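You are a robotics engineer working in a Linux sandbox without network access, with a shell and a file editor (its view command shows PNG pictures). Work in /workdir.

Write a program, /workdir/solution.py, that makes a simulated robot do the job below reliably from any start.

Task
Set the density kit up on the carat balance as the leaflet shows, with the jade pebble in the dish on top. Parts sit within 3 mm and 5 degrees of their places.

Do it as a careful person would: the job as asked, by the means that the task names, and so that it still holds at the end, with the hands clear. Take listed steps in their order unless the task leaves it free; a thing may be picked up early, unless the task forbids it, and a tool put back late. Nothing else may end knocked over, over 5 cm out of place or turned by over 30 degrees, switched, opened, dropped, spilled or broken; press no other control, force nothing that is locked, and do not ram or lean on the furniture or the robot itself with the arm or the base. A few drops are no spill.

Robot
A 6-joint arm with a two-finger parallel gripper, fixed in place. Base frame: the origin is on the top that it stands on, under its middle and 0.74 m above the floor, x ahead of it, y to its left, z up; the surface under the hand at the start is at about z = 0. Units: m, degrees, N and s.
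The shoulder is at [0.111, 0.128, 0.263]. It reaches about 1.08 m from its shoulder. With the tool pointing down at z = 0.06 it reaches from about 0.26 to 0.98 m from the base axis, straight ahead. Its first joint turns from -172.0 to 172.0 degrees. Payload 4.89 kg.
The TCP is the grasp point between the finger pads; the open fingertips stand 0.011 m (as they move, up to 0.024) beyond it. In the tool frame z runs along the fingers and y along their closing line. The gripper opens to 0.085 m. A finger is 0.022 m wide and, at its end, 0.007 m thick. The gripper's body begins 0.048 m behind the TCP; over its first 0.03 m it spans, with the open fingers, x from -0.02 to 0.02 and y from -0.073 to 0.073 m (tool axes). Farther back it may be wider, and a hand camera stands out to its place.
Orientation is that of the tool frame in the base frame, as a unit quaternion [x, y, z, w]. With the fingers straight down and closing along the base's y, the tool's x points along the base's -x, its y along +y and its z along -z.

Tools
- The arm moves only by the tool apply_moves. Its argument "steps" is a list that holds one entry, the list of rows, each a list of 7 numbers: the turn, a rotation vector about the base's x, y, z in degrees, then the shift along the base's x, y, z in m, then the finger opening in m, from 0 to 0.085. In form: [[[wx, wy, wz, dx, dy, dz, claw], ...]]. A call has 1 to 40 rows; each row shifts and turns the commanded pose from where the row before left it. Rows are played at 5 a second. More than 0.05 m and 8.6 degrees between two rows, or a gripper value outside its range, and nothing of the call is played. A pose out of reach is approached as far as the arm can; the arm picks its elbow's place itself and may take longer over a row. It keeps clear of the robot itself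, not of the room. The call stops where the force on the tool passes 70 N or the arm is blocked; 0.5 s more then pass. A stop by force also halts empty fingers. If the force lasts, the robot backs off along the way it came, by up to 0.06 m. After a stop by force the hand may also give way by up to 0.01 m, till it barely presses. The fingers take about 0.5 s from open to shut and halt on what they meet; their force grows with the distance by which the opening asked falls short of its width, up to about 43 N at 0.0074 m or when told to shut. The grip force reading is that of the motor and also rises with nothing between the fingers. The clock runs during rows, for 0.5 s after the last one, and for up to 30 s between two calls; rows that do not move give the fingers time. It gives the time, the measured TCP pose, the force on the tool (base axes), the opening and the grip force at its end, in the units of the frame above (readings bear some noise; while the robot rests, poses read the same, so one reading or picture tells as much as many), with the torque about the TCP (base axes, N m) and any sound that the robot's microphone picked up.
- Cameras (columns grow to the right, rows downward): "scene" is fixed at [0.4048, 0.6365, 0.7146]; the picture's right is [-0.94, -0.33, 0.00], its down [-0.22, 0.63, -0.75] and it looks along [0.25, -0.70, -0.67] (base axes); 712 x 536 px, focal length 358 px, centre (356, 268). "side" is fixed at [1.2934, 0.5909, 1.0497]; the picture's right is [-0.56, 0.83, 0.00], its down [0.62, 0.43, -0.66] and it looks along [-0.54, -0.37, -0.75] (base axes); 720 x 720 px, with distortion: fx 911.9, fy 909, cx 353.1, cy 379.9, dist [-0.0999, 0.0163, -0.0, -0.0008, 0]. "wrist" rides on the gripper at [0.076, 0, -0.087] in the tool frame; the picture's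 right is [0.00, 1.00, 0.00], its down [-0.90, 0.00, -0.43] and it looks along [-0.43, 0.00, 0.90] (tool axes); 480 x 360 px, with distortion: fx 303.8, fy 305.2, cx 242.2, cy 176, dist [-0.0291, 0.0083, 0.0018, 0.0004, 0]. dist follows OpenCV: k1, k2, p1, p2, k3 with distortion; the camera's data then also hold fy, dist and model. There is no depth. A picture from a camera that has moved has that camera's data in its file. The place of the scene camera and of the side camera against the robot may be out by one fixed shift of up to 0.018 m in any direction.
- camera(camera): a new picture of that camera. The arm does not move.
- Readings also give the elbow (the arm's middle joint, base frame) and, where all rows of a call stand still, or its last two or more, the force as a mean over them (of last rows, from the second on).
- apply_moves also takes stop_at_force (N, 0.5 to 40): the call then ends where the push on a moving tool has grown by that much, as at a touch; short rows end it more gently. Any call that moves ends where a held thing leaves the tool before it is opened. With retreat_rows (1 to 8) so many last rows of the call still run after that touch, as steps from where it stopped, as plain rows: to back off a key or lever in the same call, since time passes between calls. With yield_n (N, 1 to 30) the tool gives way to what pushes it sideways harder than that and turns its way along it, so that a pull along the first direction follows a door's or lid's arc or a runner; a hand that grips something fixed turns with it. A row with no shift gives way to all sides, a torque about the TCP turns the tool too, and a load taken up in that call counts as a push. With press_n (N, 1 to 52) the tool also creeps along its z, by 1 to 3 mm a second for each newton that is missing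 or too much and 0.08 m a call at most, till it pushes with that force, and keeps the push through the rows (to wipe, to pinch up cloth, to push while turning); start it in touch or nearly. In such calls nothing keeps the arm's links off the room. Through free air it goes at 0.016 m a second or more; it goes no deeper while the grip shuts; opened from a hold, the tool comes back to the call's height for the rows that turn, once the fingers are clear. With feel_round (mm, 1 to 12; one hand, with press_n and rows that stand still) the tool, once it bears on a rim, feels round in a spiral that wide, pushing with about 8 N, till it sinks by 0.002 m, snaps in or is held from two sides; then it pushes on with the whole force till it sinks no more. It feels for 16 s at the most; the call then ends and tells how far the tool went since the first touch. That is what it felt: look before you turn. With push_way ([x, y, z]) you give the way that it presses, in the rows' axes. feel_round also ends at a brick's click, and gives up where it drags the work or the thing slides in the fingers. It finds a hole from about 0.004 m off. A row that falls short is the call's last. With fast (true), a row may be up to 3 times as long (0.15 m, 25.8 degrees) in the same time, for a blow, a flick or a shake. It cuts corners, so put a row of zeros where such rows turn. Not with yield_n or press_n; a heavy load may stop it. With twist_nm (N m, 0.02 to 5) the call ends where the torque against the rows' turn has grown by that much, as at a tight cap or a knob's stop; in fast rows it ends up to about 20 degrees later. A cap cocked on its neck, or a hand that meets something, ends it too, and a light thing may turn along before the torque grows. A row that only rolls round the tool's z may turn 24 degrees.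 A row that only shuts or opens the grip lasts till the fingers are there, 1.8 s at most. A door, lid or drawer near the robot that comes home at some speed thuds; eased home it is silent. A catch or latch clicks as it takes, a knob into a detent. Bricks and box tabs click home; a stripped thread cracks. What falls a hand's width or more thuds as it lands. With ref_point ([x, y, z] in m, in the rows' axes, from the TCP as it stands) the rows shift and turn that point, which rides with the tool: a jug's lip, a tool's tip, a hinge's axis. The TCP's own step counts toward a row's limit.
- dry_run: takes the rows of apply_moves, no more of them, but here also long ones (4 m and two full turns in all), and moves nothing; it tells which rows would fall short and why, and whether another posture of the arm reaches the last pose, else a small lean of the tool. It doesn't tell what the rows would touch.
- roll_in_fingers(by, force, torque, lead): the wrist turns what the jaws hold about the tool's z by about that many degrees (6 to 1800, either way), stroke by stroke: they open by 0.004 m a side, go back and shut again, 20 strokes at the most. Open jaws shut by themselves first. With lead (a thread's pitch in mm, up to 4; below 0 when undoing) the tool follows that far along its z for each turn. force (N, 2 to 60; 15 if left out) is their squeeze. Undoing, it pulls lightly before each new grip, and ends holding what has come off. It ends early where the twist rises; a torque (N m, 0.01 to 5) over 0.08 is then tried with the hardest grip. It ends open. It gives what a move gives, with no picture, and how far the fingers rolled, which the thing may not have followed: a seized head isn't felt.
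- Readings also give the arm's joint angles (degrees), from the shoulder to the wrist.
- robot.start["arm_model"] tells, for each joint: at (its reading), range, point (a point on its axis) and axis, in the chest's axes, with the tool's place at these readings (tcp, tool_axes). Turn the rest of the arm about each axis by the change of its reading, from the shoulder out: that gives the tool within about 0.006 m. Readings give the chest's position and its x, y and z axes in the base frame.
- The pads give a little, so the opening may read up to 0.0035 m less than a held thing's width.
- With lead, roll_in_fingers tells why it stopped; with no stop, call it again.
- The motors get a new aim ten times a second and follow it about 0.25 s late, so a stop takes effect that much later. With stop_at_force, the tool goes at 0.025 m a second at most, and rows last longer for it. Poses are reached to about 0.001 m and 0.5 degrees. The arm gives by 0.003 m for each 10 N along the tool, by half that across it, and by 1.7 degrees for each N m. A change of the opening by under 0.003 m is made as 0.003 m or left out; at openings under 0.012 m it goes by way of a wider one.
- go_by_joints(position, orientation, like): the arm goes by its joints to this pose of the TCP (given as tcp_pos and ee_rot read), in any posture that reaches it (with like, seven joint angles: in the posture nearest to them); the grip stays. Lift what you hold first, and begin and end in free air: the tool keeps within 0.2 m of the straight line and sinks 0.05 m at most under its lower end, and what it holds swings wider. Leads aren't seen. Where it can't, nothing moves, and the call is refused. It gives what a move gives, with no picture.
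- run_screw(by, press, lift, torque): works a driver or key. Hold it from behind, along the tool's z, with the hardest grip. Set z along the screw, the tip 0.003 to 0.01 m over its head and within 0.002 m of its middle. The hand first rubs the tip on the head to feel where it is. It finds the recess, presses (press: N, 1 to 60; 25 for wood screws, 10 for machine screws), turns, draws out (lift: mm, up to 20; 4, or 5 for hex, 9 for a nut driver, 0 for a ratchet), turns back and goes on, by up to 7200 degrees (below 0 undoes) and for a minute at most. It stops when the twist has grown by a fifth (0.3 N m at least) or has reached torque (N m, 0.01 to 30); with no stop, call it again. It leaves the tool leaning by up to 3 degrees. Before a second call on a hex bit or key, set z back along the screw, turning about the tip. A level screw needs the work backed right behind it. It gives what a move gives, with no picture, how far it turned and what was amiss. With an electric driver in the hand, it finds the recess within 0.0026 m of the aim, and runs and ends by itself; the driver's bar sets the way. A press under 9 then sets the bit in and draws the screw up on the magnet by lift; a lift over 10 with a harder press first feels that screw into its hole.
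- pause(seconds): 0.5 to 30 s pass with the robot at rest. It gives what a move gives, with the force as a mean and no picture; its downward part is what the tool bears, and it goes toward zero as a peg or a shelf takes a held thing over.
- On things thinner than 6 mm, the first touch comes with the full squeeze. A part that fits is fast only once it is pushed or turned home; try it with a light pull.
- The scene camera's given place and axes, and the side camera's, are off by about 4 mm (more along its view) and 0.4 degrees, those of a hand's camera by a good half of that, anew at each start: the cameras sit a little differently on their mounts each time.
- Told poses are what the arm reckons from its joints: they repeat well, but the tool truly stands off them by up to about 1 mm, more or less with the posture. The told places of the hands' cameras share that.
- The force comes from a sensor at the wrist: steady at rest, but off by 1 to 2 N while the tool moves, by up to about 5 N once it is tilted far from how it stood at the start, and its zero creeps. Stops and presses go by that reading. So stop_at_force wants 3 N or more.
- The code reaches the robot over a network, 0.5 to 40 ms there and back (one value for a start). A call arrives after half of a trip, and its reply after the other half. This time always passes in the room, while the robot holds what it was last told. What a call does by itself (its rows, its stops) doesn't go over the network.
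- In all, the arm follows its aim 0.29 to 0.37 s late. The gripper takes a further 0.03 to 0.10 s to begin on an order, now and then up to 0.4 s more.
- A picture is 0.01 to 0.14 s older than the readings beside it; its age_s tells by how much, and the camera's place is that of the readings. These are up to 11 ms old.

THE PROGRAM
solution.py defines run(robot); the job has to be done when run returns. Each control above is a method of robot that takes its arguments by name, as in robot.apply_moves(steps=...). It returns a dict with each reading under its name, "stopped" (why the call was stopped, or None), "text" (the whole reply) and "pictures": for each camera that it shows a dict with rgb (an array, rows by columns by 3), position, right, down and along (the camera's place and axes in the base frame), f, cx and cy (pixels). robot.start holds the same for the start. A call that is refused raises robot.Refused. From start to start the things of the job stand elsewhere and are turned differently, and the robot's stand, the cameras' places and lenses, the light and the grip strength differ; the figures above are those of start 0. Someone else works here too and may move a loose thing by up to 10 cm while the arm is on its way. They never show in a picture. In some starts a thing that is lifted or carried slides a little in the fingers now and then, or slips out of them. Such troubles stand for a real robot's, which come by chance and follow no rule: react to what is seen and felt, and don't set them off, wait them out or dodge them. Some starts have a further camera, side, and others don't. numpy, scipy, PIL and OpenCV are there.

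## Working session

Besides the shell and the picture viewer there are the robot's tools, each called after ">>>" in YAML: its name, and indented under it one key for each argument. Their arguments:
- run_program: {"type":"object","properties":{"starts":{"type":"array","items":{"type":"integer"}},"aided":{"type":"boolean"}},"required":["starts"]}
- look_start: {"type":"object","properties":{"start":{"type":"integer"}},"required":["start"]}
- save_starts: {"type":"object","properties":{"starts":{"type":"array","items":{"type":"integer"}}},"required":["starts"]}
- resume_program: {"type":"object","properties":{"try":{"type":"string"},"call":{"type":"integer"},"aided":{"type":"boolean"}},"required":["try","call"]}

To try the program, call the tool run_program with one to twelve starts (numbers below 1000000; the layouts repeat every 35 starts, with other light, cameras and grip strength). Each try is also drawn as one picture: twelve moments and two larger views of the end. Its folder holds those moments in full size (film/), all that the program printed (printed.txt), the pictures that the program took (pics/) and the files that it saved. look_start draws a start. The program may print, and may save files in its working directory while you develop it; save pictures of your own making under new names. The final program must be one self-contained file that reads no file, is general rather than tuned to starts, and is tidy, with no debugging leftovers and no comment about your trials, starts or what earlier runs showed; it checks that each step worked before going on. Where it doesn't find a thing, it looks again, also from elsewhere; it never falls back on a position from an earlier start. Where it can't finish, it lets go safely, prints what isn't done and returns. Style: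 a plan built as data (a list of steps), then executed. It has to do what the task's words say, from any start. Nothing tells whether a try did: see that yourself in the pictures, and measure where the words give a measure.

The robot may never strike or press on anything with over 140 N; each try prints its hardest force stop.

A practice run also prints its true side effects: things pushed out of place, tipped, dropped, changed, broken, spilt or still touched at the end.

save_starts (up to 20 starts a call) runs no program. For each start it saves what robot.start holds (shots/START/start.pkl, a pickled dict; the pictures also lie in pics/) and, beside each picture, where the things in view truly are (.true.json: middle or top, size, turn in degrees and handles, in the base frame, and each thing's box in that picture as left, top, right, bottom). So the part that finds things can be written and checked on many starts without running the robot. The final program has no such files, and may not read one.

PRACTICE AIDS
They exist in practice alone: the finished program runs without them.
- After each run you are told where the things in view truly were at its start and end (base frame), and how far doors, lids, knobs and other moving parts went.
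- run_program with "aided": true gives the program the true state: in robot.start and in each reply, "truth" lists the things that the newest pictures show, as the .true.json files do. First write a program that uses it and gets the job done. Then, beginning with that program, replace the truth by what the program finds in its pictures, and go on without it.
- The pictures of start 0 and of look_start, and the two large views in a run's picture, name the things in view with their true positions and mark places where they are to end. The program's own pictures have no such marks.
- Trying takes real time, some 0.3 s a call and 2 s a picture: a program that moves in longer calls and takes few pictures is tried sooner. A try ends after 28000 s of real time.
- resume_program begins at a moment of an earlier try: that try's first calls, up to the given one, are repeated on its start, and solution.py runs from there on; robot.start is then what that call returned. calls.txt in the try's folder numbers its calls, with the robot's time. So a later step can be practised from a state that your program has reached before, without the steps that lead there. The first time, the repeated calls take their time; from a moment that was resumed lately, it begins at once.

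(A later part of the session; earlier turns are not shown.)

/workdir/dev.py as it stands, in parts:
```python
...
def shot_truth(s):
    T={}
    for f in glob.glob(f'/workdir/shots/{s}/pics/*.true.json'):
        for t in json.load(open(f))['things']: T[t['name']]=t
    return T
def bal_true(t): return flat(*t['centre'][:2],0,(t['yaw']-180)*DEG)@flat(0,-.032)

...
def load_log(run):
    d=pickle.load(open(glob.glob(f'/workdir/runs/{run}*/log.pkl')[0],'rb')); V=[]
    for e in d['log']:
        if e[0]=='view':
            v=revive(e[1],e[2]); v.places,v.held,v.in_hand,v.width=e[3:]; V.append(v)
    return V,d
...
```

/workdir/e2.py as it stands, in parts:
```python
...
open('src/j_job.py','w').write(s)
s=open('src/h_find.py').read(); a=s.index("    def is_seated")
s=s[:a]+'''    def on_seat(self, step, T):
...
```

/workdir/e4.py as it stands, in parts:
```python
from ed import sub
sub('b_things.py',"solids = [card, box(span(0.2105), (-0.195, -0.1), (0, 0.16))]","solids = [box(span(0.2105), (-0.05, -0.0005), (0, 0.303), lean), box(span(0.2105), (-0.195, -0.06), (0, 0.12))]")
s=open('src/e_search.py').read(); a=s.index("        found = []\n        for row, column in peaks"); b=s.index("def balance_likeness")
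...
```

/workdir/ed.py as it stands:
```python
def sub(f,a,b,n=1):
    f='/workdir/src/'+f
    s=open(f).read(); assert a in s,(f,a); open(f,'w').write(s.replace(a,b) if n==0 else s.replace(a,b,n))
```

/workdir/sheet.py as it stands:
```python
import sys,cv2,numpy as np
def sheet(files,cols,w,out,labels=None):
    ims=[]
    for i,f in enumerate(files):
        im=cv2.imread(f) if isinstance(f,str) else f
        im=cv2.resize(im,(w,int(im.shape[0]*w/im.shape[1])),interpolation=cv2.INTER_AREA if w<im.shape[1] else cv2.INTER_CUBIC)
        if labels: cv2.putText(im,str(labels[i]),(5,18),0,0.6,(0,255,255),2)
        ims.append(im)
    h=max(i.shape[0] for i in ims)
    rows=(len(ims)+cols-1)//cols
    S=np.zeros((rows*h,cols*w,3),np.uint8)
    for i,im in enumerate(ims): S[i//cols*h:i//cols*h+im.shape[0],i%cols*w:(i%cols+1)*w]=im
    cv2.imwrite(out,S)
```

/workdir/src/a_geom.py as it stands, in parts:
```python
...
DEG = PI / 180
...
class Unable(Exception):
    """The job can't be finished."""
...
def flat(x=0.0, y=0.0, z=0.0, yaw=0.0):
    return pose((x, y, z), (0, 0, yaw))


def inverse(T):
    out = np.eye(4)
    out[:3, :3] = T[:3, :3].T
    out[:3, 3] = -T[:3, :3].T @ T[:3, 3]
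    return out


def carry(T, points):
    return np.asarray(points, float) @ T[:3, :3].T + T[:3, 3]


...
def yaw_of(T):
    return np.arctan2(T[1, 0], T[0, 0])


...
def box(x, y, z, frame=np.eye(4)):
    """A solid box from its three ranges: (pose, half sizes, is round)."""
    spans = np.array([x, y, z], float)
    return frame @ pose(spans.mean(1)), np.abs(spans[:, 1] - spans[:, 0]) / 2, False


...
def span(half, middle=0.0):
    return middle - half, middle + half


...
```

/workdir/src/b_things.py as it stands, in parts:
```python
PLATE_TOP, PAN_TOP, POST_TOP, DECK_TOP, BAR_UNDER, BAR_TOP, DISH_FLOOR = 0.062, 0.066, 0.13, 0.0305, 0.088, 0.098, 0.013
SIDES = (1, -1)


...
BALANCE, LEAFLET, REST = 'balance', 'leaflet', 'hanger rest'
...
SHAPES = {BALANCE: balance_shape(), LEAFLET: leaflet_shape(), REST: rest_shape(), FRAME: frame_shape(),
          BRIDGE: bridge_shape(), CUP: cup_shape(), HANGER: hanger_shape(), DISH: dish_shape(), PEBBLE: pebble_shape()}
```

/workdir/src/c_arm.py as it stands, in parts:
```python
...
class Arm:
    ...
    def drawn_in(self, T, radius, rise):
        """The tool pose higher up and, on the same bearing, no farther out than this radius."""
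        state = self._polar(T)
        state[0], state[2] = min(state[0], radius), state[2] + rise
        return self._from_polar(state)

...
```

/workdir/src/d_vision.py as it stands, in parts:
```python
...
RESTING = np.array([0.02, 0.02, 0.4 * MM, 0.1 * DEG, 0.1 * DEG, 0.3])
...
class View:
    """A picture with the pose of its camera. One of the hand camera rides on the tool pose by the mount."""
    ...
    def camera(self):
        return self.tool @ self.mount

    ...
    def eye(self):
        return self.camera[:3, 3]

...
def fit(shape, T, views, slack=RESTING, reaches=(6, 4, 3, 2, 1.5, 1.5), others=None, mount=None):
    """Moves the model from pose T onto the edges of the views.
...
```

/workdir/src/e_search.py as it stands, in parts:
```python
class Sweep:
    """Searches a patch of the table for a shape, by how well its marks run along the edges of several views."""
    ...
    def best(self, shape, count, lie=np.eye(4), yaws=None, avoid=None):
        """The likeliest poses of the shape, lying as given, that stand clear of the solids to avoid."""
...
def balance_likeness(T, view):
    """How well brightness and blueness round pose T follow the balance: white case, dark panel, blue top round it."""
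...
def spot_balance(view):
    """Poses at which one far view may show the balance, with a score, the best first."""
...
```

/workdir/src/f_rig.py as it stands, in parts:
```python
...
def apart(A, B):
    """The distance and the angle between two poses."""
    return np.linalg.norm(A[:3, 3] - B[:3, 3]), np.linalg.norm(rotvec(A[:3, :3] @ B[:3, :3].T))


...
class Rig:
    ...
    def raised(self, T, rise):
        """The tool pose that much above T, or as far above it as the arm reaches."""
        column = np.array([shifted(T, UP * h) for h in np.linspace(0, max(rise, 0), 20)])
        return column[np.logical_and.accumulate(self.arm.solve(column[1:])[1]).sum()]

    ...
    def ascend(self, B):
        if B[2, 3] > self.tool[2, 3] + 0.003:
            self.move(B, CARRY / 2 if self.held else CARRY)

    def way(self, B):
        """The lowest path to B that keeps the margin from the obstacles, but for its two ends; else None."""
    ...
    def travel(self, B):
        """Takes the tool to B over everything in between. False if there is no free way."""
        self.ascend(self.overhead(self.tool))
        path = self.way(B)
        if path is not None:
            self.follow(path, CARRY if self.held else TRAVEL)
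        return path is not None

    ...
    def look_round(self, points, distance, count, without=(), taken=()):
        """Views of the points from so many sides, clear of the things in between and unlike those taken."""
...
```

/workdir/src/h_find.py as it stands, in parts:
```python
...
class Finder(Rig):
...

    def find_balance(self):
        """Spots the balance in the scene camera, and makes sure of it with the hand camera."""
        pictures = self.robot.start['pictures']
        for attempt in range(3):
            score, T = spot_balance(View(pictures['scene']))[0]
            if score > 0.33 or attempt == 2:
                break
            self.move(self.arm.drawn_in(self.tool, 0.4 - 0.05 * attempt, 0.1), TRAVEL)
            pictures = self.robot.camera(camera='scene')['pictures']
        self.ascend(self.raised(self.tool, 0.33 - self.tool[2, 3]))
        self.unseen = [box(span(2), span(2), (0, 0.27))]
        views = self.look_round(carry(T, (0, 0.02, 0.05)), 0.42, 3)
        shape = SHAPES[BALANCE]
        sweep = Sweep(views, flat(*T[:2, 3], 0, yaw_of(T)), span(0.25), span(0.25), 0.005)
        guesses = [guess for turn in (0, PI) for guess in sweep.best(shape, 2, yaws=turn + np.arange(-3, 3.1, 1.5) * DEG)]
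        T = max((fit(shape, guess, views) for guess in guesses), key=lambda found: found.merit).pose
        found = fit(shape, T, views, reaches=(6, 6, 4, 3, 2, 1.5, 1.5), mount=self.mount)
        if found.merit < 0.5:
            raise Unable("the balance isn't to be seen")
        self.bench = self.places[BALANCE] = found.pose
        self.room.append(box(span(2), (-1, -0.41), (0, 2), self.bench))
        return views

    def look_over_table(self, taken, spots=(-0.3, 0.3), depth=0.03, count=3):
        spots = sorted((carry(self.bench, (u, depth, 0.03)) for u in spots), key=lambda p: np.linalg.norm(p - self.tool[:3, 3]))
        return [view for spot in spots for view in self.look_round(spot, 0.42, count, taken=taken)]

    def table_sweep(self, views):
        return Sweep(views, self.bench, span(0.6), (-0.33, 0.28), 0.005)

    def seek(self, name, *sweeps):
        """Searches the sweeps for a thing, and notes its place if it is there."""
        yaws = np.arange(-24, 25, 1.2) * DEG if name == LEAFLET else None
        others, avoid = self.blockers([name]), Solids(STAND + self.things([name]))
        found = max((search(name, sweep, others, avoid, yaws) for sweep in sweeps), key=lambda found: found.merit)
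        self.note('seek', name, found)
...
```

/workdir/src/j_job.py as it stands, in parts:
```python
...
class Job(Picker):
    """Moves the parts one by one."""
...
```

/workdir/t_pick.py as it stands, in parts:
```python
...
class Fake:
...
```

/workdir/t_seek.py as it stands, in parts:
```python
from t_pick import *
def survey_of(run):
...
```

View /workdir/v/a.png

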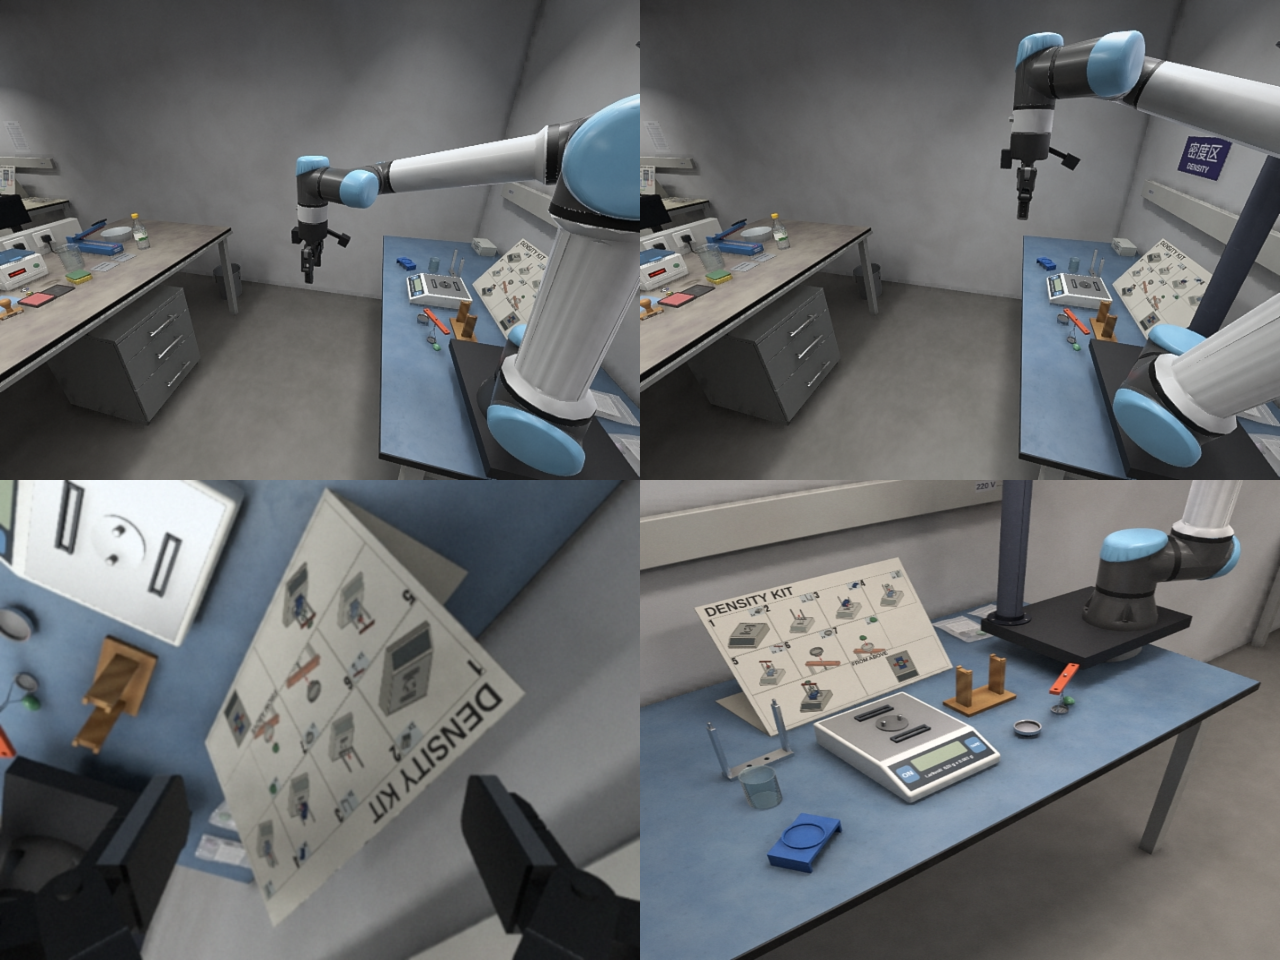

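>>> save_starts:
  starts: [69,104,139,174,209,105,106,107,108,109,110,111,113,114,115,116,117,118,119,120]

```text
shots/69: start.pkl, pics/000_scene.true.json, pics/000_wrist.true.json, pics/000_side.true.json
shots/104: start.pkl, pics/000_scene.true.json, pics/000_wrist.true.json, pics/000_side.true.json
shots/139: start.pkl, pics/000_scene.true.json, pics/000_wrist.true.json, pics/000_side.true.json
shots/174: start.pkl, pics/000_scene.true.json, pics/000_wrist.true.json, pics/000_side.true.json
shots/209: start.pkl, pics/000_scene.true.json, pics/000_wrist.true.json, pics/000_side.true.json
shots/105: start.pkl, pics/000_scene.true.json, pics/000_wrist.true.json, pics/000_side.true.json
shots/106: start.pkl, pics/000_scene.true.json, pics/000_wrist.true.json, pics/000_side.true.json
shots/107: start.pkl, pics/000_scene.true.json, pics/000_wrist.true.json, pics/000_side.true.json
shots/108: start.pkl, pics/000_scene.true.json, pics/000_wrist.true.json, pics/000_side.true.json
shots/109: start.pkl, pics/000_scene.true.json, pics/000_wrist.true.json, pics/000_side.true.json
shots/110: start.pkl, pics/000_scene.true.json, pics/000_wrist.true.json, pics/000_side.true.json
shots/111: start.pkl, pics/000_scene.true.json, pics/000_wrist.true.json, pics/000_side.true.json
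shots/113: start.pkl, pics/000_scene.true.json, pics/000_wrist.true.json, pics/000_side.true.json
shots/114: start.pkl, pics/000_scene.true.json, pics/000_wrist.true.json, pics/000_side.true.json
shots/115: start.pkl, pics/000_scene.true.json, pics/000_wrist.true.json, pics/000_side.true.json
shots/116: start.pkl, pics/000_scene.true.json, pics/000_wrist.true.json, pics/000_side.true.json
shots/117: start.pkl, pics/000_scene.true.json, pics/000_wrist.true.json, pics/000_side.true.json
shots/118: start.pkl, pics/000_scene.true.json, pics/000_wrist.true.json, pics/000_side.true.json
shots/119: start.pkl, pics/000_scene.true.json, pics/000_wrist.true.json, pics/000_side.true.json
shots/120: start.pkl, pics/000_scene.true.json, pics/000_wrist.true.json, pics/000_side.true.json
```

>>> save_starts:
  starts: [121,122,123,124,125,126,127,128,129,130,131,132,133,134,135,136,137,138,147,182]

```text
shots/121: start.pkl, pics/000_scene.true.json, pics/000_wrist.true.json, pics/000_side.true.json
shots/122: start.pkl, pics/000_scene.true.json, pics/000_wrist.true.json, pics/000_side.true.json
shots/123: start.pkl, pics/000_scene.true.json, pics/000_wrist.true.json, pics/000_side.true.json
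shots/124: start.pkl, pics/000_scene.true.json, pics/000_wrist.true.json, pics/000_side.true.json
shots/125: start.pkl, pics/000_scene.true.json, pics/000_wrist.true.json, pics/000_side.true.json
shots/126: start.pkl, pics/000_scene.true.json, pics/000_wrist.true.json, pics/000_side.true.json
shots/127: start.pkl, pics/000_scene.true.json, pics/000_wrist.true.json, pics/000_side.true.json
shots/128: start.pkl, pics/000_scene.true.json, pics/000_wrist.true.json, pics/000_side.true.json
shots/129: start.pkl, pics/000_scene.true.json, pics/000_wrist.true.json, pics/000_side.true.json
shots/130: start.pkl, pics/000_scene.true.json, pics/000_wrist.true.json, pics/000_side.true.json
shots/131: start.pkl, pics/000_scene.true.json, pics/000_wrist.true.json, pics/000_side.true.json
shots/132: start.pkl, pics/000_scene.true.json, pics/000_wrist.true.json, pics/000_side.true.json
shots/133: start.pkl, pics/000_scene.true.json, pics/000_wrist.true.json, pics/000_side.true.json
shots/134: start.pkl, pics/000_scene.true.json, pics/000_wrist.true.json, pics/000_side.true.json
shots/135: start.pkl, pics/000_scene.true.json, pics/000_wrist.true.json, pics/000_side.true.json
shots/136: start.pkl, pics/000_scene.true.json, pics/000_wrist.true.json, pics/000_side.true.json
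shots/137: start.pkl, pics/000_scene.true.json, pics/000_wrist.true.json, pics/000_side.true.json
shots/138: start.pkl, pics/000_scene.true.json, pics/000_wrist.true.json, pics/000_side.true.json
shots/147: start.pkl, pics/000_scene.true.json, pics/000_wrist.true.json, pics/000_side.true.json
shots/182: start.pkl, pics/000_scene.true.json, pics/000_wrist.true.json, pics/000_side.true.json
```

```bash
cd /workdir && cat > t_scene.py <<'E'
from dev import *
from multiprocessing import Pool
def one(s):
    d=pickle.load(open(f'shots/{s}/start.pkl','rb')); tr=shot_truth(s); o=f'{s}({s%35})'
    for cam in ('scene','side'):
        if cam not in d['pictures']: continue
        v=View(d['pictures'][cam]); F=spot_balance(v); T=F[0][1]
        if 'carat balance' not in tr: o+=' notruth'; continue
        B=bal_true(tr['carat balance'])
        ok=[np.hypot(*(inverse(B)@X)[:2,3])<.04 and abs(yaw_of(inverse(B)@X))<.15 for f,X in F]
        w=max([f for (f,X),k in zip(F,ok) if not k],default=0); g=max([f for (f,X),k in zip(F,ok) if k],default=0)
        o+=f' {g:.2f}/{w:.2f}'+('!!' if g<w+.05 else '')
    return o
if __name__=='__main__':
    cv2.setNumThreads(1); t0=time.time()
    with Pool(2) as p: print(' | '.join(p.map(one,sorted(int(x) for x in os.listdir('shots')))), time.time()-t0)
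E
OMP_NUM_THREADS=1 python t_scene.py
```

```text
0(0) 0.61/0.20 0.54/0.14 | 1(1) notruth notruth | 2(2) notruth notruth | 3(3) 0.00/0.16!! 0.49/0.18 | 4(4) 0.38/0.21 0.59/0.27 | 5(5) 0.60/0.17 0.52/0.13 | 6(6) notruth notruth | 8(8) 0.76/0.41 0.58/0.15 | 9(9) 0.56/0.18 0.46/0.11 | 10(10) 0.46/0.25 0.59/0.21 | 11(11) 0.56/0.24 0.55/0.17 | 12(12) 0.56/0.24 0.53/0.15 | 13(13) 0.45/0.41!! 0.55/0.09 | 14(14) 0.38/0.26 0.52/0.17 | 15(15) 0.41/0.16 0.50/0.08 | 16(16) notruth notruth | 17(17) 0.53/0.17 0.52/0.17 | 18(18) 0.60/0.16 0.55/0.09 | 19(19) 0.56/0.30 0.56/0.26 | 20(20) 0.63/0.36 0.54/0.26 | 21(21) 0.68/0.19 0.61/0.08 | 22(22) 0.64/0.40 0.41/0.17 | 23(23) notruth notruth | 24(24) 0.58/0.23 0.58/0.18 | 25(25) 0.68/0.36 0.47/0.10 | 26(26) 0.62/0.28 0.55/0.19 | 27(27) 0.53/0.42 0.61/0.36 | 28(28) 0.52/0.17 0.55/0.15 | 29(29) 0.57/0.17 0.52/0.21 | 30(30) 0.47/0.33 0.58/0.16 | 31(31) notruth notruth | 32(32) notruth notruth | 33(33) 0.53/0.31 0.54/0.14 | 34(34) notruth notruth | 42(7) 0.61/0.30 0.57/0.18 | 69(34) notruth notruth | 104(34) 0.71/0.39 0.40/0.33 | 105(0) 0.60/0.22 0.51/0.14 | 106(1) 0.54/0.18 0.53/0.17 | 107(2) 0.46/0.22 0.47/0.08 | 108(3) notruth notruth | 109(4) 0.24/0.13 0.62/0.17 | 110(5) 0.59/0.21 0.59/0.13 | 111(6) 0.54/0.23 0.64/0.31 | 113(8) 0.66/0.35 0.57/0.10 | 114(9) 0.31/0.20 0.40/0.08 | 115(10) 0.46/0.17 0.54/0.16 | 116(11) 0.57/0.24 0.44/0.14 | 117(12) notruth notruth | 118(13) 0.52/0.44 0.54/0.18 | 119(14) 0.45/0.18 0.54/0.17 | 120(15) 0.61/0.18 0.60/0.12 | 121(16) notruth notruth | 122(17) 0.54/0.23 0.36/0.20 | 123(18) 0.53/0.19 0.57/0.09 | 124(19) 0.00/0.20!! 0.44/0.25 | 125(20) 0.49/0.09 0.44/0.33 | 126(21) 0.63/0.18 0.57/0.18 | 127(22) 0.54/0.26 0.50/0.26 | 128(23) 0.59/0.16 0.45/0.12 | 129(24) 0.64/0.37 0.43/0.19 | 130(25) 0.51/0.13 0.00/0.30!!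 | 131(26) 0.64/0.14 0.58/0.14 | 132(27) 0.48/0.38 0.42/0.30 | 133(28) 0.00/0.19!! 0.63/0.11 | 134(29) notruth notruth | 135(30) 0.58/0.21 0.57/0.13 | 136(31) 0.52/0.33 0.39/0.13 | 137(32) 0.73/0.42 0.52/0.31 | 138(33) 0.62/0.26 0.49/0.16 | 139(34) notruth notruth | 147(7) 0.62/0.31 0.59/0.29 | 174(34) 0.69/0.39 0.54/0.11 | 182(7) 0.63/0.19 0.34/0.21 | 209(34) 0.74/0.42 0.51/0.14 205.5593967437744
```

```bash
cd /workdir && python -c "
from dev import *
for s in (69,1,139,108): print(s,list(shot_truth(s)))
ims=[cv2.resize(cv2.imread(f'shots/{s}/pics/000_{c}.png'),(560,420)) for s,c in [(3,'scene'),(124,'scene'),(133,'scene'),(109,'scene'),(114,'scene'),(130,'side')]]
cv2.imwrite('v/a.png',np.vstack([np.hstack(ims[:3]),np.hstack(ims[3:])]))
"
```

```text
69 ['weighing frame', 'beaker bridge', 'density cup', 'basket hanger', 'weighing dish', 'jade pebble']
1 ['weighing frame', 'beaker bridge', 'density cup', 'basket hanger', 'weighing dish', 'jade pebble', 'leaflet', 'hanger rest', 'sample bag']
139 ['weighing frame', 'beaker bridge', 'density cup', 'basket hanger', 'weighing dish', 'jade pebble']
108 ['weighing frame', 'beaker bridge', 'density cup', 'basket hanger', 'weighing dish', 'jade pebble']
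```

View /workdir/v/a.png

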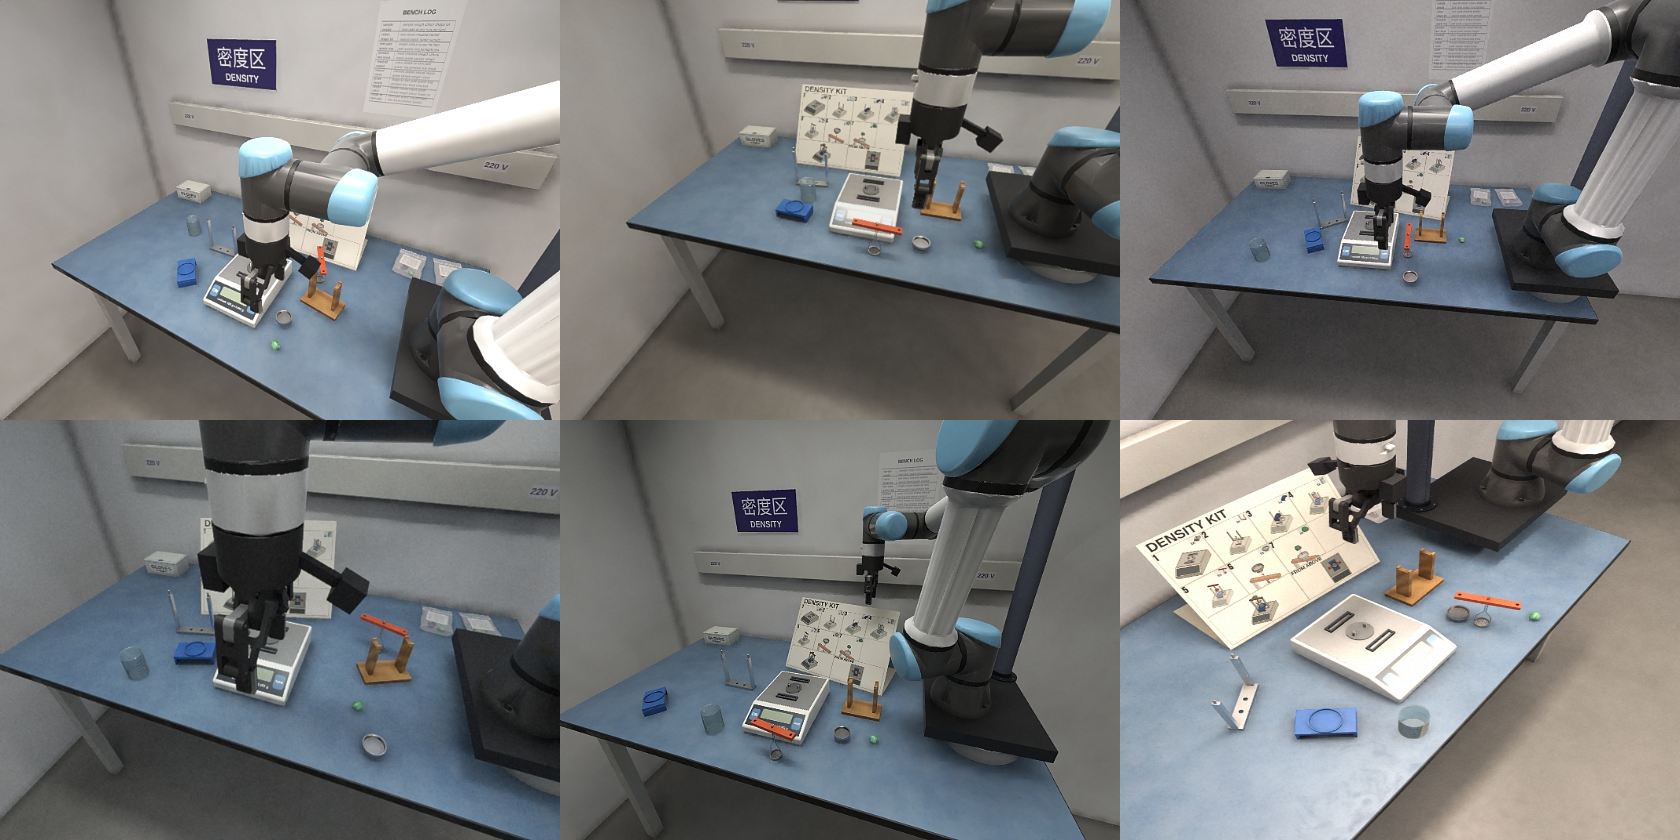

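```bash
cd /workdir && cat > t_btruth.py <<'E'
from dev import *
B={}
S=sorted(int(x) for x in os.listdir('shots'))
for s in S:
    tr=shot_truth(s)
    if 'carat balance' in tr: B[s%35]=bal_true(tr['carat balance'])
print(sorted(set(range(35))-set(B)))
for s in S:
    if s%35 not in B:
        F=spot_balance(View(pickle.load(open(f'shots/{s}/start.pkl','rb'))['pictures']['side'])); print(s,F[0][0]); B[s%35]=F[0][1]
pickle.dump(B,open('v/btruth.pkl','wb'))
for k in range(35): print(k,B[k][:2,3].round(2),round(yaw_of(B[k])/DEG),(inverse(B[k])[:2,3]).round(2),end=' | ')
print()
for s,c in [(69,'scene'),(124,'scene'),(130,'side'),(114,'scene'),(13,'scene')]:
    v=View(pickle.load(open(f'shots/{s}/start.pkl','rb'))['pictures'][c]); T=B[s%35]
    g=Sweep([v],np.eye(4),(-1.,1.),(-1.,1.),.008).best(SHAPES[BALANCE],400)
    near=[(i,round(yaw_of(inverse(T)@X)/DEG),round(balance_likeness(X,v),2)) for i,X in enumerate(g) if np.linalg.norm((X-T)[:2,3])<.05]
    f=fit(SHAPES[BALANCE],T,[v],RESTING*(1,1,20,1,1,1),(4,3,2,2,1.5))
    print(s,near,round(f.support,2),round(balance_likeness(f.pose,v),2))
E
python t_btruth.py
```

```text
[16]
16 0.5729946769919957
0 [ 0.6  -0.02] 0 [-0.6   0.02] | 1 [ 0.6  -0.06] 0 [-0.6   0.06] | 2 [ 0.5  -0.06] 0 [-0.5   0.06] | 3 [ 0.6  -0.06] 0 [-0.6   0.06] | 4 [ 0.6  -0.06] 0 [-0.6   0.06] | 5 [ 0.6  -0.02] 0 [-0.6   0.02] | 6 [ 0.6  -0.02] 0 [-0.6   0.02] | 7 [ 0.48 -0.36] -45 [-0.6  -0.09] | 8 [ 0.14 -0.55] -90 [-0.55 -0.13] | 9 [0.55 0.04] 0 [-0.55 -0.04] | 10 [0.5  0.04] 0 [-0.5  -0.04] | 11 [ 0.55 -0.12] 0 [-0.55  0.12] | 12 [ 0.55 -0.02] 0 [-0.55  0.02] | 13 [ 0.6  -0.06] 0 [-0.6   0.06] | 14 [ 0.55 -0.02] 0 [-0.55  0.02] | 15 [ 0.51 -0.34] 135 [0.6  0.11] | 16 [ 0.5  -0.37] -45 [-0.61 -0.09] | 17 [0.6  0.08] 0 [-0.6  -0.08] | 18 [0.55 0.08]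 0 [-0.55 -0.08] | 19 [ 0.5  -0.06] 0 [-0.5   0.06] | 20 [ 0.48 -0.36] -45 [-0.6  -0.09] | 21 [ 0.55 -0.02] 0 [-0.55  0.02] | 22 [0.5  0.04] 0 [-0.5  -0.04] | 23 [0.14 0.55] -90 [ 0.55 -0.14] | 24 [0.55 0.04] 0 [-0.55 -0.04] | 25 [ 0.08 -0.6 ] -90 [-0.6  -0.08] | 26 [0.5  0.04] 0 [-0.5  -0.04] | 27 [ 0.55 -0.02] 0 [-0.55  0.02] | 28 [ 0.6  -0.12] 0 [-0.6   0.12] | 29 [0.6  0.08] 0 [-0.6  -0.08] | 30 [ 0.48 -0.29] -45 [-0.55 -0.14] | 31 [ 0.14 -0.55] -90 [-0.55 -0.13] | 32 [ 0.51 -0.34] 135 [0.6  0.11] | 33 [0.6  0.08] 0 [-0.6  -0.08] | 34 [ 0.08 -0.6 ] -90 [-0.6  -0.08] | 
69 [(6, -93, np.float64(0.26)), (27, 62, np.float64(0.09)), (30, 68, np.float64(0.16))] 0.87 0.51
124 [(4, -177, np.float64(0.26))] 0.71 0.36
130 [(0, 0, np.float64(0.42)), (11, 177, np.float64(0.35))] 0.55 0.39
114 [(2, 3, np.float64(0.4)), (14, 8, np.float64(0.46))] 0.83 0.38
13 [(0, 3, np.float64(0.48))] 0.85 0.53
```

```bash
cd /workdir && python - <<'E'
from ed import sub
sub('b_things.py',"SIDES = (1, -1)\n","TABLE_MIDDLE, TABLE_HALF = np.array([0, -0.085]), np.array([0.7, 0.35])\nSIDES = (1, -1)\n")
E
OMP_NUM_THREADS=1 python t_scene.py
```

```text
0 .61/.27 1.15/.46 | 1 .50/.14 .67/.24 | 2 .60/.24 1.20/.39 | 3 .18/.21!! .67/.39 | 4 .38/.27 .96/.54 | 5 .60/.21 1.12/.36 | 6 .62/.20 1.23/.40 | 8 .76/.41 1.34/.43 | 9 .56/.16 1.02/.38 | 10 .46/.28 .77/.41 | 11 .56/.27 1.11/.42 | 12 .56/.33 1.09/.56 | 13 .45/.41!! 1.00/.66 | 14 .39/.24 .91/.33 | 15 .41/.18 .65/.20 | 16 .67/.39 1.24/.72 | 17 .53/.20 1.05/.40 | 18 .60/.23 1.14/.49 | 19 .56/.30 1.12/.58 | 20 .63/.27 .91/.41 | 21 .68/.34 1.30/.51 | 22 .64/.40 1.05/.59 | 23 .75/.42 1.18/.47 | 24 .58/.28 .90/.41 | 25 .68/.36 1.15/.60 | 26 .62/.31 1.17/.45 | 27 .53/.42 1.14/.78 | 28 .52/.19 .98/.37 | 29 .57/.19 1.09/.42 | 30 .60/.33 1.18/.42 | 31 .75/.38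 1.29/.62 | 32 .60/.31 1.15/.55 | 33 .54/.31 1.07/.54 | 34 .69/.39 1.18/.73 | 42 .62/.30 1.12/.56 | 69 .45/.22 1.08/.53 | 104 .71/.39 1.07/.72 | 105 .60/.22 1.11/.45 | 106 .54/.23 1.06/.31 | 107 .46/.26 .93/.40 | 108 .50/.20 .65/.35 | 109 .24/.14 .82/.34 | 110 .59/.25 1.19/.42 | 111 .54/.22 1.18/.36 | 113 .66/.35 1.23/.46 | 114 .31/.28!! .72/.38 | 115 .46/.27 1.00/.42 | 116 .57/.20 1.00/.36 | 117 .53/.24 1.06/.44 | 118 .52/.44 1.06/.69 | 119 .45/.21 .85/.31 | 120 .61/.23 1.21/.38 | 121 .71/.43 1.26/.69 | 122 .54/.23 .91/.54 | 123 .53/.20 1.10/.35 | 124 .26/.17 .70/.57 | 125 .49/.08 .93/.56 | 126 .63/.29 1.09/.43 | 127 .54/.22 1.04/.42 | 128 .59/.27 1.04/.46 | 129 .64/.38 1.07/.57 | 130 .51/.37 .80/.67 | 131 .64/.24 1.10/.44 | 132 .48/.38 .89/.68 | 133 .37/.23 1.00/.50 | 134 .65/.27 1.22/.49 | 135 .58/.29 1.15/.52 | 136 .52/.33 .91/.58 | 137 .73/.42 1.25/.73 | 138 .62/.26 1.11/.38 | 139 .66/.37 1.30/.56 | 147 .63/.31 1.15/.59 | 174 .69/.39 1.23/.41 | 182 .63/.30 .97/.59 | 209 .74/.42 1.25/.67 417.9720277786255
```

```bash
cd /workdir && python - <<'E'
s=open('src/h_find.py').read()
i=s.index('    def find_balance(self):'); j=s.index('    def look_over_table')
new='''    def find_balance(self):
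        """Spots the balance in the fixed cameras, if need be with the arm out of their way. Returns hand-camera views of it."""
        pictures = {name: picture for name, picture in self.robot.start['pictures'].items() if name != 'wrist'}
        self.ascend(self.raised(self.tool, 0.33 - self.tool[2, 3]))
        self.unseen = [box(span(2), span(2), (0, 0.27))]
        home, tried = self.tool.copy(), []
        for attempt in range(5):
            spots = spot_balance([View(picture) for picture in pictures.values()])
            for score, T in [spot for spot in spots if all(apart(spot[1], old)[0] > 0.12 for old in tried)][:1]:
                if score > 0.33 or attempt >= 2:
                    tried.append(T)
                    views = self.look_round(carry(T, (0, 0.02, 0.05)), 0.42, 3)
                    if self.shows_balance(views, T):
                        return views
            self.travel(self.arm.drawn_in(home, 0.4 - 0.05 * (attempt % 2), 0.1 + 0.1 * (attempt % 2)))
            pictures = {name: self.robot.camera(camera=name)['pictures'][name] for name in pictures}
        raise Unable("the balance isn't to be seen")

    def shows_balance(self, views, T):
        """Searches the views for the balance round pose T; if it is there, sets the hand camera's mount right on it."""
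        shape = SHAPES[BALANCE]
        sweep = Sweep(views, flat(*T[:2, 3], 0, yaw_of(T)), span(0.28), span(0.28), 0.005)
        guesses = [guess for sector in np.arange(-45, 315, 1.5).reshape(4, -1) for guess in sweep.best(shape, 2, yaws=sector * DEG)]
        found = best_of(fit(shape, guess, views) for guess in guesses)
        if found.merit < 0.35:
            return False
        found = fit(shape, found.pose, views, reaches=(6, 6, 4, 3, 2, 1.5, 1.5), mount=self.mount)
        if found.merit < 0.5:
            self.mount[:] = self.told_mount
            return False
        self.bench = self.places[BALANCE] = found.pose
        self.room.append(box(span(2), (-1, -0.41), (0, 2), self.bench))
        return True

'''
open('src/h_find.py','w').write(s[:i]+new+s[j:])
E
cat > t_fb.py <<'E'
from t_pick import *
for run in sys.argv[1:]:
    V,d=load_log(run); s=int(run.split('start')[1]); j=Job(Fake(s%35 if s%35!=7 else 42)); 
    m=V[0].mount.copy(); j.mount[:]=m
    for v in V[:3]: v.mount=j.mount
    BT=pickle.load(open('v/btruth.pkl','rb'))[s%35]; t0=time.time()
    old=best_of
    def best_of(f):
        r=old(f); print(f'{r.merit:.2f}',end=' '); return r
    ok=j.shows_balance(V[:3],BT@flat(.1,-.1,0,1.2)); best_of=old
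    print(run,ok,(inverse(BT)@j.bench)[:2,3].round(3),f'{time.time()-t0:.1f}s')
E
sed -i 's/^from t_pick import \*/import t_pick,dev\nfrom t_pick import */; s/    def best_of(f):/    def bo(f):/; s/    ok=j.shows/    dev.best_of=bo\n    ok=j.shows/; s/; best_of=old/; dev.best_of=old/' t_fb.py; python t_fb.py 021_start38 021_start40 021_start44 021_start46 021_start47 021_start52 021_start54 021_start59 021_start62 021_start63 021_start65 021_start69
```

```text
0.63 021_start38 True [ 0.002 -0.   ] 2.0s
0.48 021_start40 True [ 0.001 -0.   ] 2.0s
0.49 021_start44 True [ 0. -0.] 1.9s
0.64 021_start46 True [ 0.    -0.001] 1.9s
0.48 021_start47 True [-0. -0.] 1.9s
0.60 021_start52 True [0.001 0.   ] 1.9s
0.55 021_start54 True [-0. -0.] 2.0s
0.59 021_start59 True [ 0.001 -0.   ] 2.1s
0.60 021_start62 True [ 0. -0.] 2.1s
0.52 021_start63 True [ 0. -0.] 2.1s
0.56 021_start65 True [-0.001 -0.001] 2.1s
0.44 021_start69 True [-0.001 -0.001] 1.8s
```

```bash
cd /workdir && for s in 52 59 40 62 54; do echo == $s; grep -n "seated\|eased\|trouble\|pebble" runs/021_start$s/notes.txt | tail -18 | cut -c1-150; done
```

```text
== 52
74:[50|140] seated cup s0.70 n3.4 c1.0 [600.3  85.8  93.5] y0.2 t0.1 [0.7 0.2 0.6]
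93:[64|178] seated hanger s0.77 n2.1 c0.9 [600.5  85.2 109.1] y-179.8 t0.2 [0.3 0.5 0.2]
110:[76|214] seated dish s0.75 n1.8 c1.0 [601.   85.4 207. ] y-14.8 t0.9 [1.1 0.2 0.8]
111:[78|218] locate pebble s1.00 n1.0 c1.0 d[-0.8  0.1 -0. ] r[ 0.   0.  -1.2]
112:[78|218] chosen pebble at [ 0.  0. 28.] w0.024 o0.050 lean 0 cost 0.0 
113:[79|222] hover pebble s1.00 n0.5 c1.0 d[0.1 0.3 0. ] r[ 0.   0.  -6.8]
114:[80|224] hover pebble s1.00 n0.5 c1.0 d[0.2 0.4 0. ] r[ 0.   0.  -5.7]
115:[80|229] gripped pebble w0.022 claw0.0120 f20.2 F[-0.2, 0.7, -0.4]
118:[84|239] aligned pebble d[0.3 0.  3.2] r[-0.2 -0.2 -0.3] F[-0.02, 0.13, -0.67] None
119:[84|240] lowered pebble d[ 0.   0.  -0.1] r[-0.2 -0.2 -0.3] F[0.3, 0.08, -0.64] None
120:[86|245] eased pebble -0.0023 w0.0208
121:[89|257] seated pebble s1.00 n1.5 c1.0 [601.8  86.4 221.3] y-162.8 t0.0 [1.3 1.3 0.9]
122:[93|265] seated frame s0.69 n1.3 c1.0 [600.2  85.4  66.4] y0.5 t0.1 [0.1 0.1 0.5]
123:[93|265] seated bridge s0.66 n1.6 c0.4 [599.9  85.2  62.9] y179.9 t0.7 [0.4 0.3 0.7]
124:[93|265] seated cup s0.63 n2.9 c1.0 [600.5  87.4  94. ] y0.2 t1.3 [1.4 0.7 1.5]
125:[93|265] seated hanger s0.71 n2.6 c0.9 [600.5  85.1 109.3] y-179.8 t0.2 [0.2 0.3 0.3]
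126:[93|265] seated dish s0.73 n2.3 c1.0 [600.6  85.3 207. ] y-14.8 t0.2 [0.7 0.3 0.1]
127:[93|265] seated pebble s1.00 n2.0 c1.0 [602.   86.3 221.7] y-152.2 t0.0 [1.8 1.7 0.2]
== 59
59:[48|137] seated cup s0.76 n3.4 c1.0 [551.2  34.7  93.2] y-14.9 t0.2 [0.7 0.7 0.8]
74:[60|172] seated hanger s0.81 n2.1 c0.9 [549.9  34.9 108.3] y179.7 t0.1 [0.4 0.7 0.3]
89:[72|207] seated dish s0.77 n1.8 c1.0 [550.3  34.8 206.3] y-30.3 t0.7 [0.9 0.1 0.6]
90:[74|211] locate pebble s1.00 n1.0 c1.0 d[-0.   0.6  0. ] r[ 0.   0.  -9.9]
91:[74|211] chosen pebble at [-2.  0. 28.] w0.024 o0.050 lean 15 cost 0.0 
92:[75|215] hover pebble s1.00 n0.5 c1.0 d[-0.1  0.2 -0. ] r[0.  0.  0.5]
93:[76|217] hover pebble s1.00 n0.5 c1.0 d[-0.1  0.1 -0. ] r[0.  0.  1.7]
94:[76|222] gripped pebble w0.022 claw0.0120 f23.7 F[-0.9, 0.9, -0.1]
97:[80|232] aligned pebble d[-0.4  0.   2.5] r[ 0.1  0.  -0. ] F[-0.28, 0.18, -0.17] None
98:[80|233] lowered pebble d[-0.4  0.2  0.3] r[ 0.1  0.  -0. ] F[-0.17, 0.02, -0.21] None
99:[82|238] eased pebble -0.0006 w0.0216
100:[85|249] seated pebble s1.00 n1.5 c1.0 [552.6  37.3 220.5] y160.1 t0.0 [3.5 1.2 0.7]
101:[89|257] seated frame s0.77 n1.3 c1.0 [550.1  35.3  65.3] y179.8 t0.1 [0.7 0.  0.3]
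102:[89|257] seated bridge s0.71 n1.6 c0.3 [550.7  35.2  61.7] y-179.9 t0.3 [0.4 0.4 0.3]
103:[89|257] seated cup s0.71 n3.1 c1.0 [551.5  34.8  92. ] y-14.9 t0.1 [0.6 0.5 1. ]
104:[89|257] seated hanger s0.78 n2.6 c0.8 [549.8  34.8 108.1] y179.8 t0.2 [0.3 0.3 0.2]
105:[89|257] seated dish s0.82 n2.3 c1.0 [550.2  34.9 205.9] y-30.3 t0.3 [1.  0.2 0.3]
106:[89|257] seated pebble s1.00 n2.0 c1.0 [552.1  37.9 220.6] y157.3 t0.0 [3.6 1.7 0.3]
== 40
101:[74|205] chosen pebble at [-9.  0. 27.] w0.024 o0.050 lean 45 cost 0.0 
102:[74|206] trouble pebble 
103:[77|214] seated dish s0.72 n1.8 c1.0 [600.2 -14.5 207.1] y-14.8 t0.7 [0.7 0.  0.6]
104:[79|218] locate pebble s1.00 n1.0 c1.0 d[0.2 0.6 0.1] r[  0.    0.  -19.6]
105:[79|218] chosen pebble at [-8. -5. 27.] w0.024 o0.036 lean 45 cost 0.9 
106:[80|221] hover pebble s1.00 n0.5 c1.0 d[ 0.2 -0.5 -0. ] r[0.  0.  7.9]
107:[81|223] hover pebble s1.00 n0.5 c1.0 d[-0.3 -0.2 -0. ] r[0.  0.  6.8]
108:[81|226] gripped pebble w0.0228 claw0.0120 f32.5 F[-0.1, 1.9, -1.7]
111:[85|236] aligned pebble d[0.1 0.2 3. ] r[ 0.3  0.2 -0.2] F[0.08, -0.29, -0.37] None
112:[85|237] lowered pebble d[ 0.1  0.2 -0.3] r[ 0.3  0.2 -0.2] F[-0.16, -0.22, -0.46] None
113:[87|242] eased pebble 0.0044 w0.0189
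114:[90|254] seated pebble s1.00 n1.5 c1.0 [604.4 -20.7 221.3] y134.5 t0.0 [7.6 1.  0.7]
115:[94|262] seated frame s0.69 n1.4 c1.0 [600.2 -14.4  67.1] y-179.7 t0.1 [0.6 0.9 0.2]
116:[94|262] seated bridge s0.56 n1.5 c0.7 [600.8 -14.4  62.7] y0.0 t0.6 [0.6 0.6 0.6]
117:[94|262] seated cup s0.59 n3.0 c1.0 [602.  -14.3  95. ] y-15.0 t1.4 [0.6 1.3 1.1]
118:[94|262] seated hanger s0.63 n2.5 c0.9 [600.7 -16.1 109.3] y-179.6 t0.9 [0.9 0.4 1. ]
119:[94|262] seated dish s0.70 n2.2 c1.0 [600.3 -14.3 207. ] y-14.7 t0.3 [0.5 0.2 1.1]
120:[94|262] seated pebble s1.00 n2.0 c1.0 [604.7 -20.8 221. ] y142.9 t0.0 [7.8 1.  0.3]
== 62
63:[48|136] seated cup s0.66 n3.4 c1.0 [549.8 -15.4  94.1] y-15.3 t0.5 [0.5 0.1 0.9]
80:[60|179] seated hanger s0.78 n2.1 c1.0 [550.5 -14.4 109.3] y-0.2 t0.1 [0.6 0.2 0. ]
95:[72|213] seated dish s0.81 n1.8 c1.0 [550.8 -14.3 207.5] y-0.3 t0.8 [0.2 0.2 0.9]
96:[74|217] locate pebble s1.00 n1.0 c1.0 d[0.6 0.  0.1] r[0.  0.  1.9]
97:[74|217] chosen pebble at [-8. -5. 27.] w0.024 o0.036 lean 45 cost 0.9 
98:[75|221] hover pebble s1.00 n0.5 c1.0 d[ 0.  0. -0.] r[  -0.    -0.  -163.2]
99:[76|223] hover pebble s1.00 n0.5 c1.0 d[-0.4 -1.2  0.2] r[  -0.    -0.  -144.1]
100:[76|227] gripped pebble w0.0237 claw0.0120 f28.7 F[0.8, -1.6, -1.0]
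103:[80|238] aligned pebble d[-0.2  0.1  3.2] r[ 0.2  0.2 -0.1] F[-0.2, -0.59, 0.24] None
104:[80|239] lowered pebble d[-0.2 -0.2 -0.4] r[ 0.2  0.2 -0.1] F[-0.14, -0.72, 0.23] None
105:[82|244] eased pebble -0.0072 w0.0192
106:[85|256] seated pebble s1.00 n1.5 c1.0 [553.3  -7.5 221.6] y-139.7 t0.0 [7.6 1.  0.8]
107:[89|264] seated frame s0.75 n1.3 c1.0 [550.3 -14.6  66.8] y179.9 t0.2 [0.4 0.2 0.2]
108:[89|264] seated bridge s0.59 n1.8 c0.7 [548.8 -14.6  63.4] y179.9 t2.0 [1.  0.8 2. ]
109:[89|264] seated cup s0.62 n3.4 c1.0 [550.3 -15.5  94.4] y-15.3 t0.4 [1.4 0.  2.4]
110:[89|264] seated hanger s0.73 n2.4 c0.9 [550.3 -14.3 109.8] y-0.3 t0.3 [0.6 0.4 0.2]
111:[89|264] seated dish s0.76 n2.3 c1.0 [551.1 -14.2 207.4] y-0.3 t0.3 [0.3 0.5 0.6]
112:[89|264] seated pebble s1.00 n2.0 c1.0 [553.3  -7.2 221.7] y-139.3 t0.0 [7.3 1.3 0.3]
== 54
61:[48|138] seated cup s0.81 n3.4 c1.0 [500.8 -65.7  93.5] y-14.9 t0.3 [0.7 0.3 0.4]
76:[60|174] seated hanger s0.82 n2.1 c0.9 [500.8 -65.3 109. ] y-180.0 t0.2 [0.4 0.3 0.1]
93:[72|211] seated dish s0.86 n1.8 c1.0 [501.3 -64.9 206.8] y-15.0 t0.4 [0.7 0.2 0.6]
94:[74|215] locate pebble s1.00 n1.0 c1.0 d[-0.2 -0.1  0.2] r[0.  0.  1.9]
95:[74|215] chosen pebble at [-9.  0. 27.] w0.024 o0.050 lean 45 cost 0.0 
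96:[75|218] hover pebble s1.00 n0.5 c1.0 d[ 0.2  0.3 -0. ] r[ 0.   0.  -5.4]
97:[76|220] hover pebble s1.00 n0.5 c1.0 d[ 0.4  0.4 -0. ] r[ 0.  0. -5.]
98:[76|225] gripped pebble w0.0224 claw0.0120 f38.1 F[-0.5, 3.4, 1.2]
101:[80|234] aligned pebble d[-0.  -0.3  3.1] r[-0.   0.1  0.1] F[-0.78, 0.51, 0.19] None
102:[80|235] lowered pebble d[ 0.1 -0.1 -0.3] r[ 0.  -0.   0.1] F[-0.19, 1.02, 0.52] None
103:[82|240] eased pebble 0.0011 w0.0179
104:[85|251] seated pebble s1.00 n1.5 c1.0 [504.9 -64.5 221.8] y168.5 t0.0 [3.7 2.  0.4]
105:[89|259] seated frame s0.82 n1.3 c1.0 [500.3 -65.3  66.2] y0.0 t0.3 [0.5 0.2 0.3]
106:[89|259] seated bridge s0.73 n1.8 c0.4 [501.  -64.4  62.8] y-0.0 t1.8 [0.8 0.9 1.8]
107:[89|259] seated cup s0.73 n3.2 c1.0 [500.6 -65.8  93.3] y-14.9 t0.1 [1.6 0.5 1.7]
108:[89|259] seated hanger s0.82 n2.5 c0.9 [500.8 -65.1 109.3] y-179.9 t0.1 [0.1 0.5 0.3]
109:[89|259] seated dish s0.85 n2.3 c1.0 [501.3 -65.1 206.9] y-15.0 t0.3 [0.9 0.4 0.3]
110:[89|259] seated pebble s1.00 n2.0 c1.0 [505.6 -64.3 221.7] y178.6 t0.0 [4.3 1.8 0.3]
```

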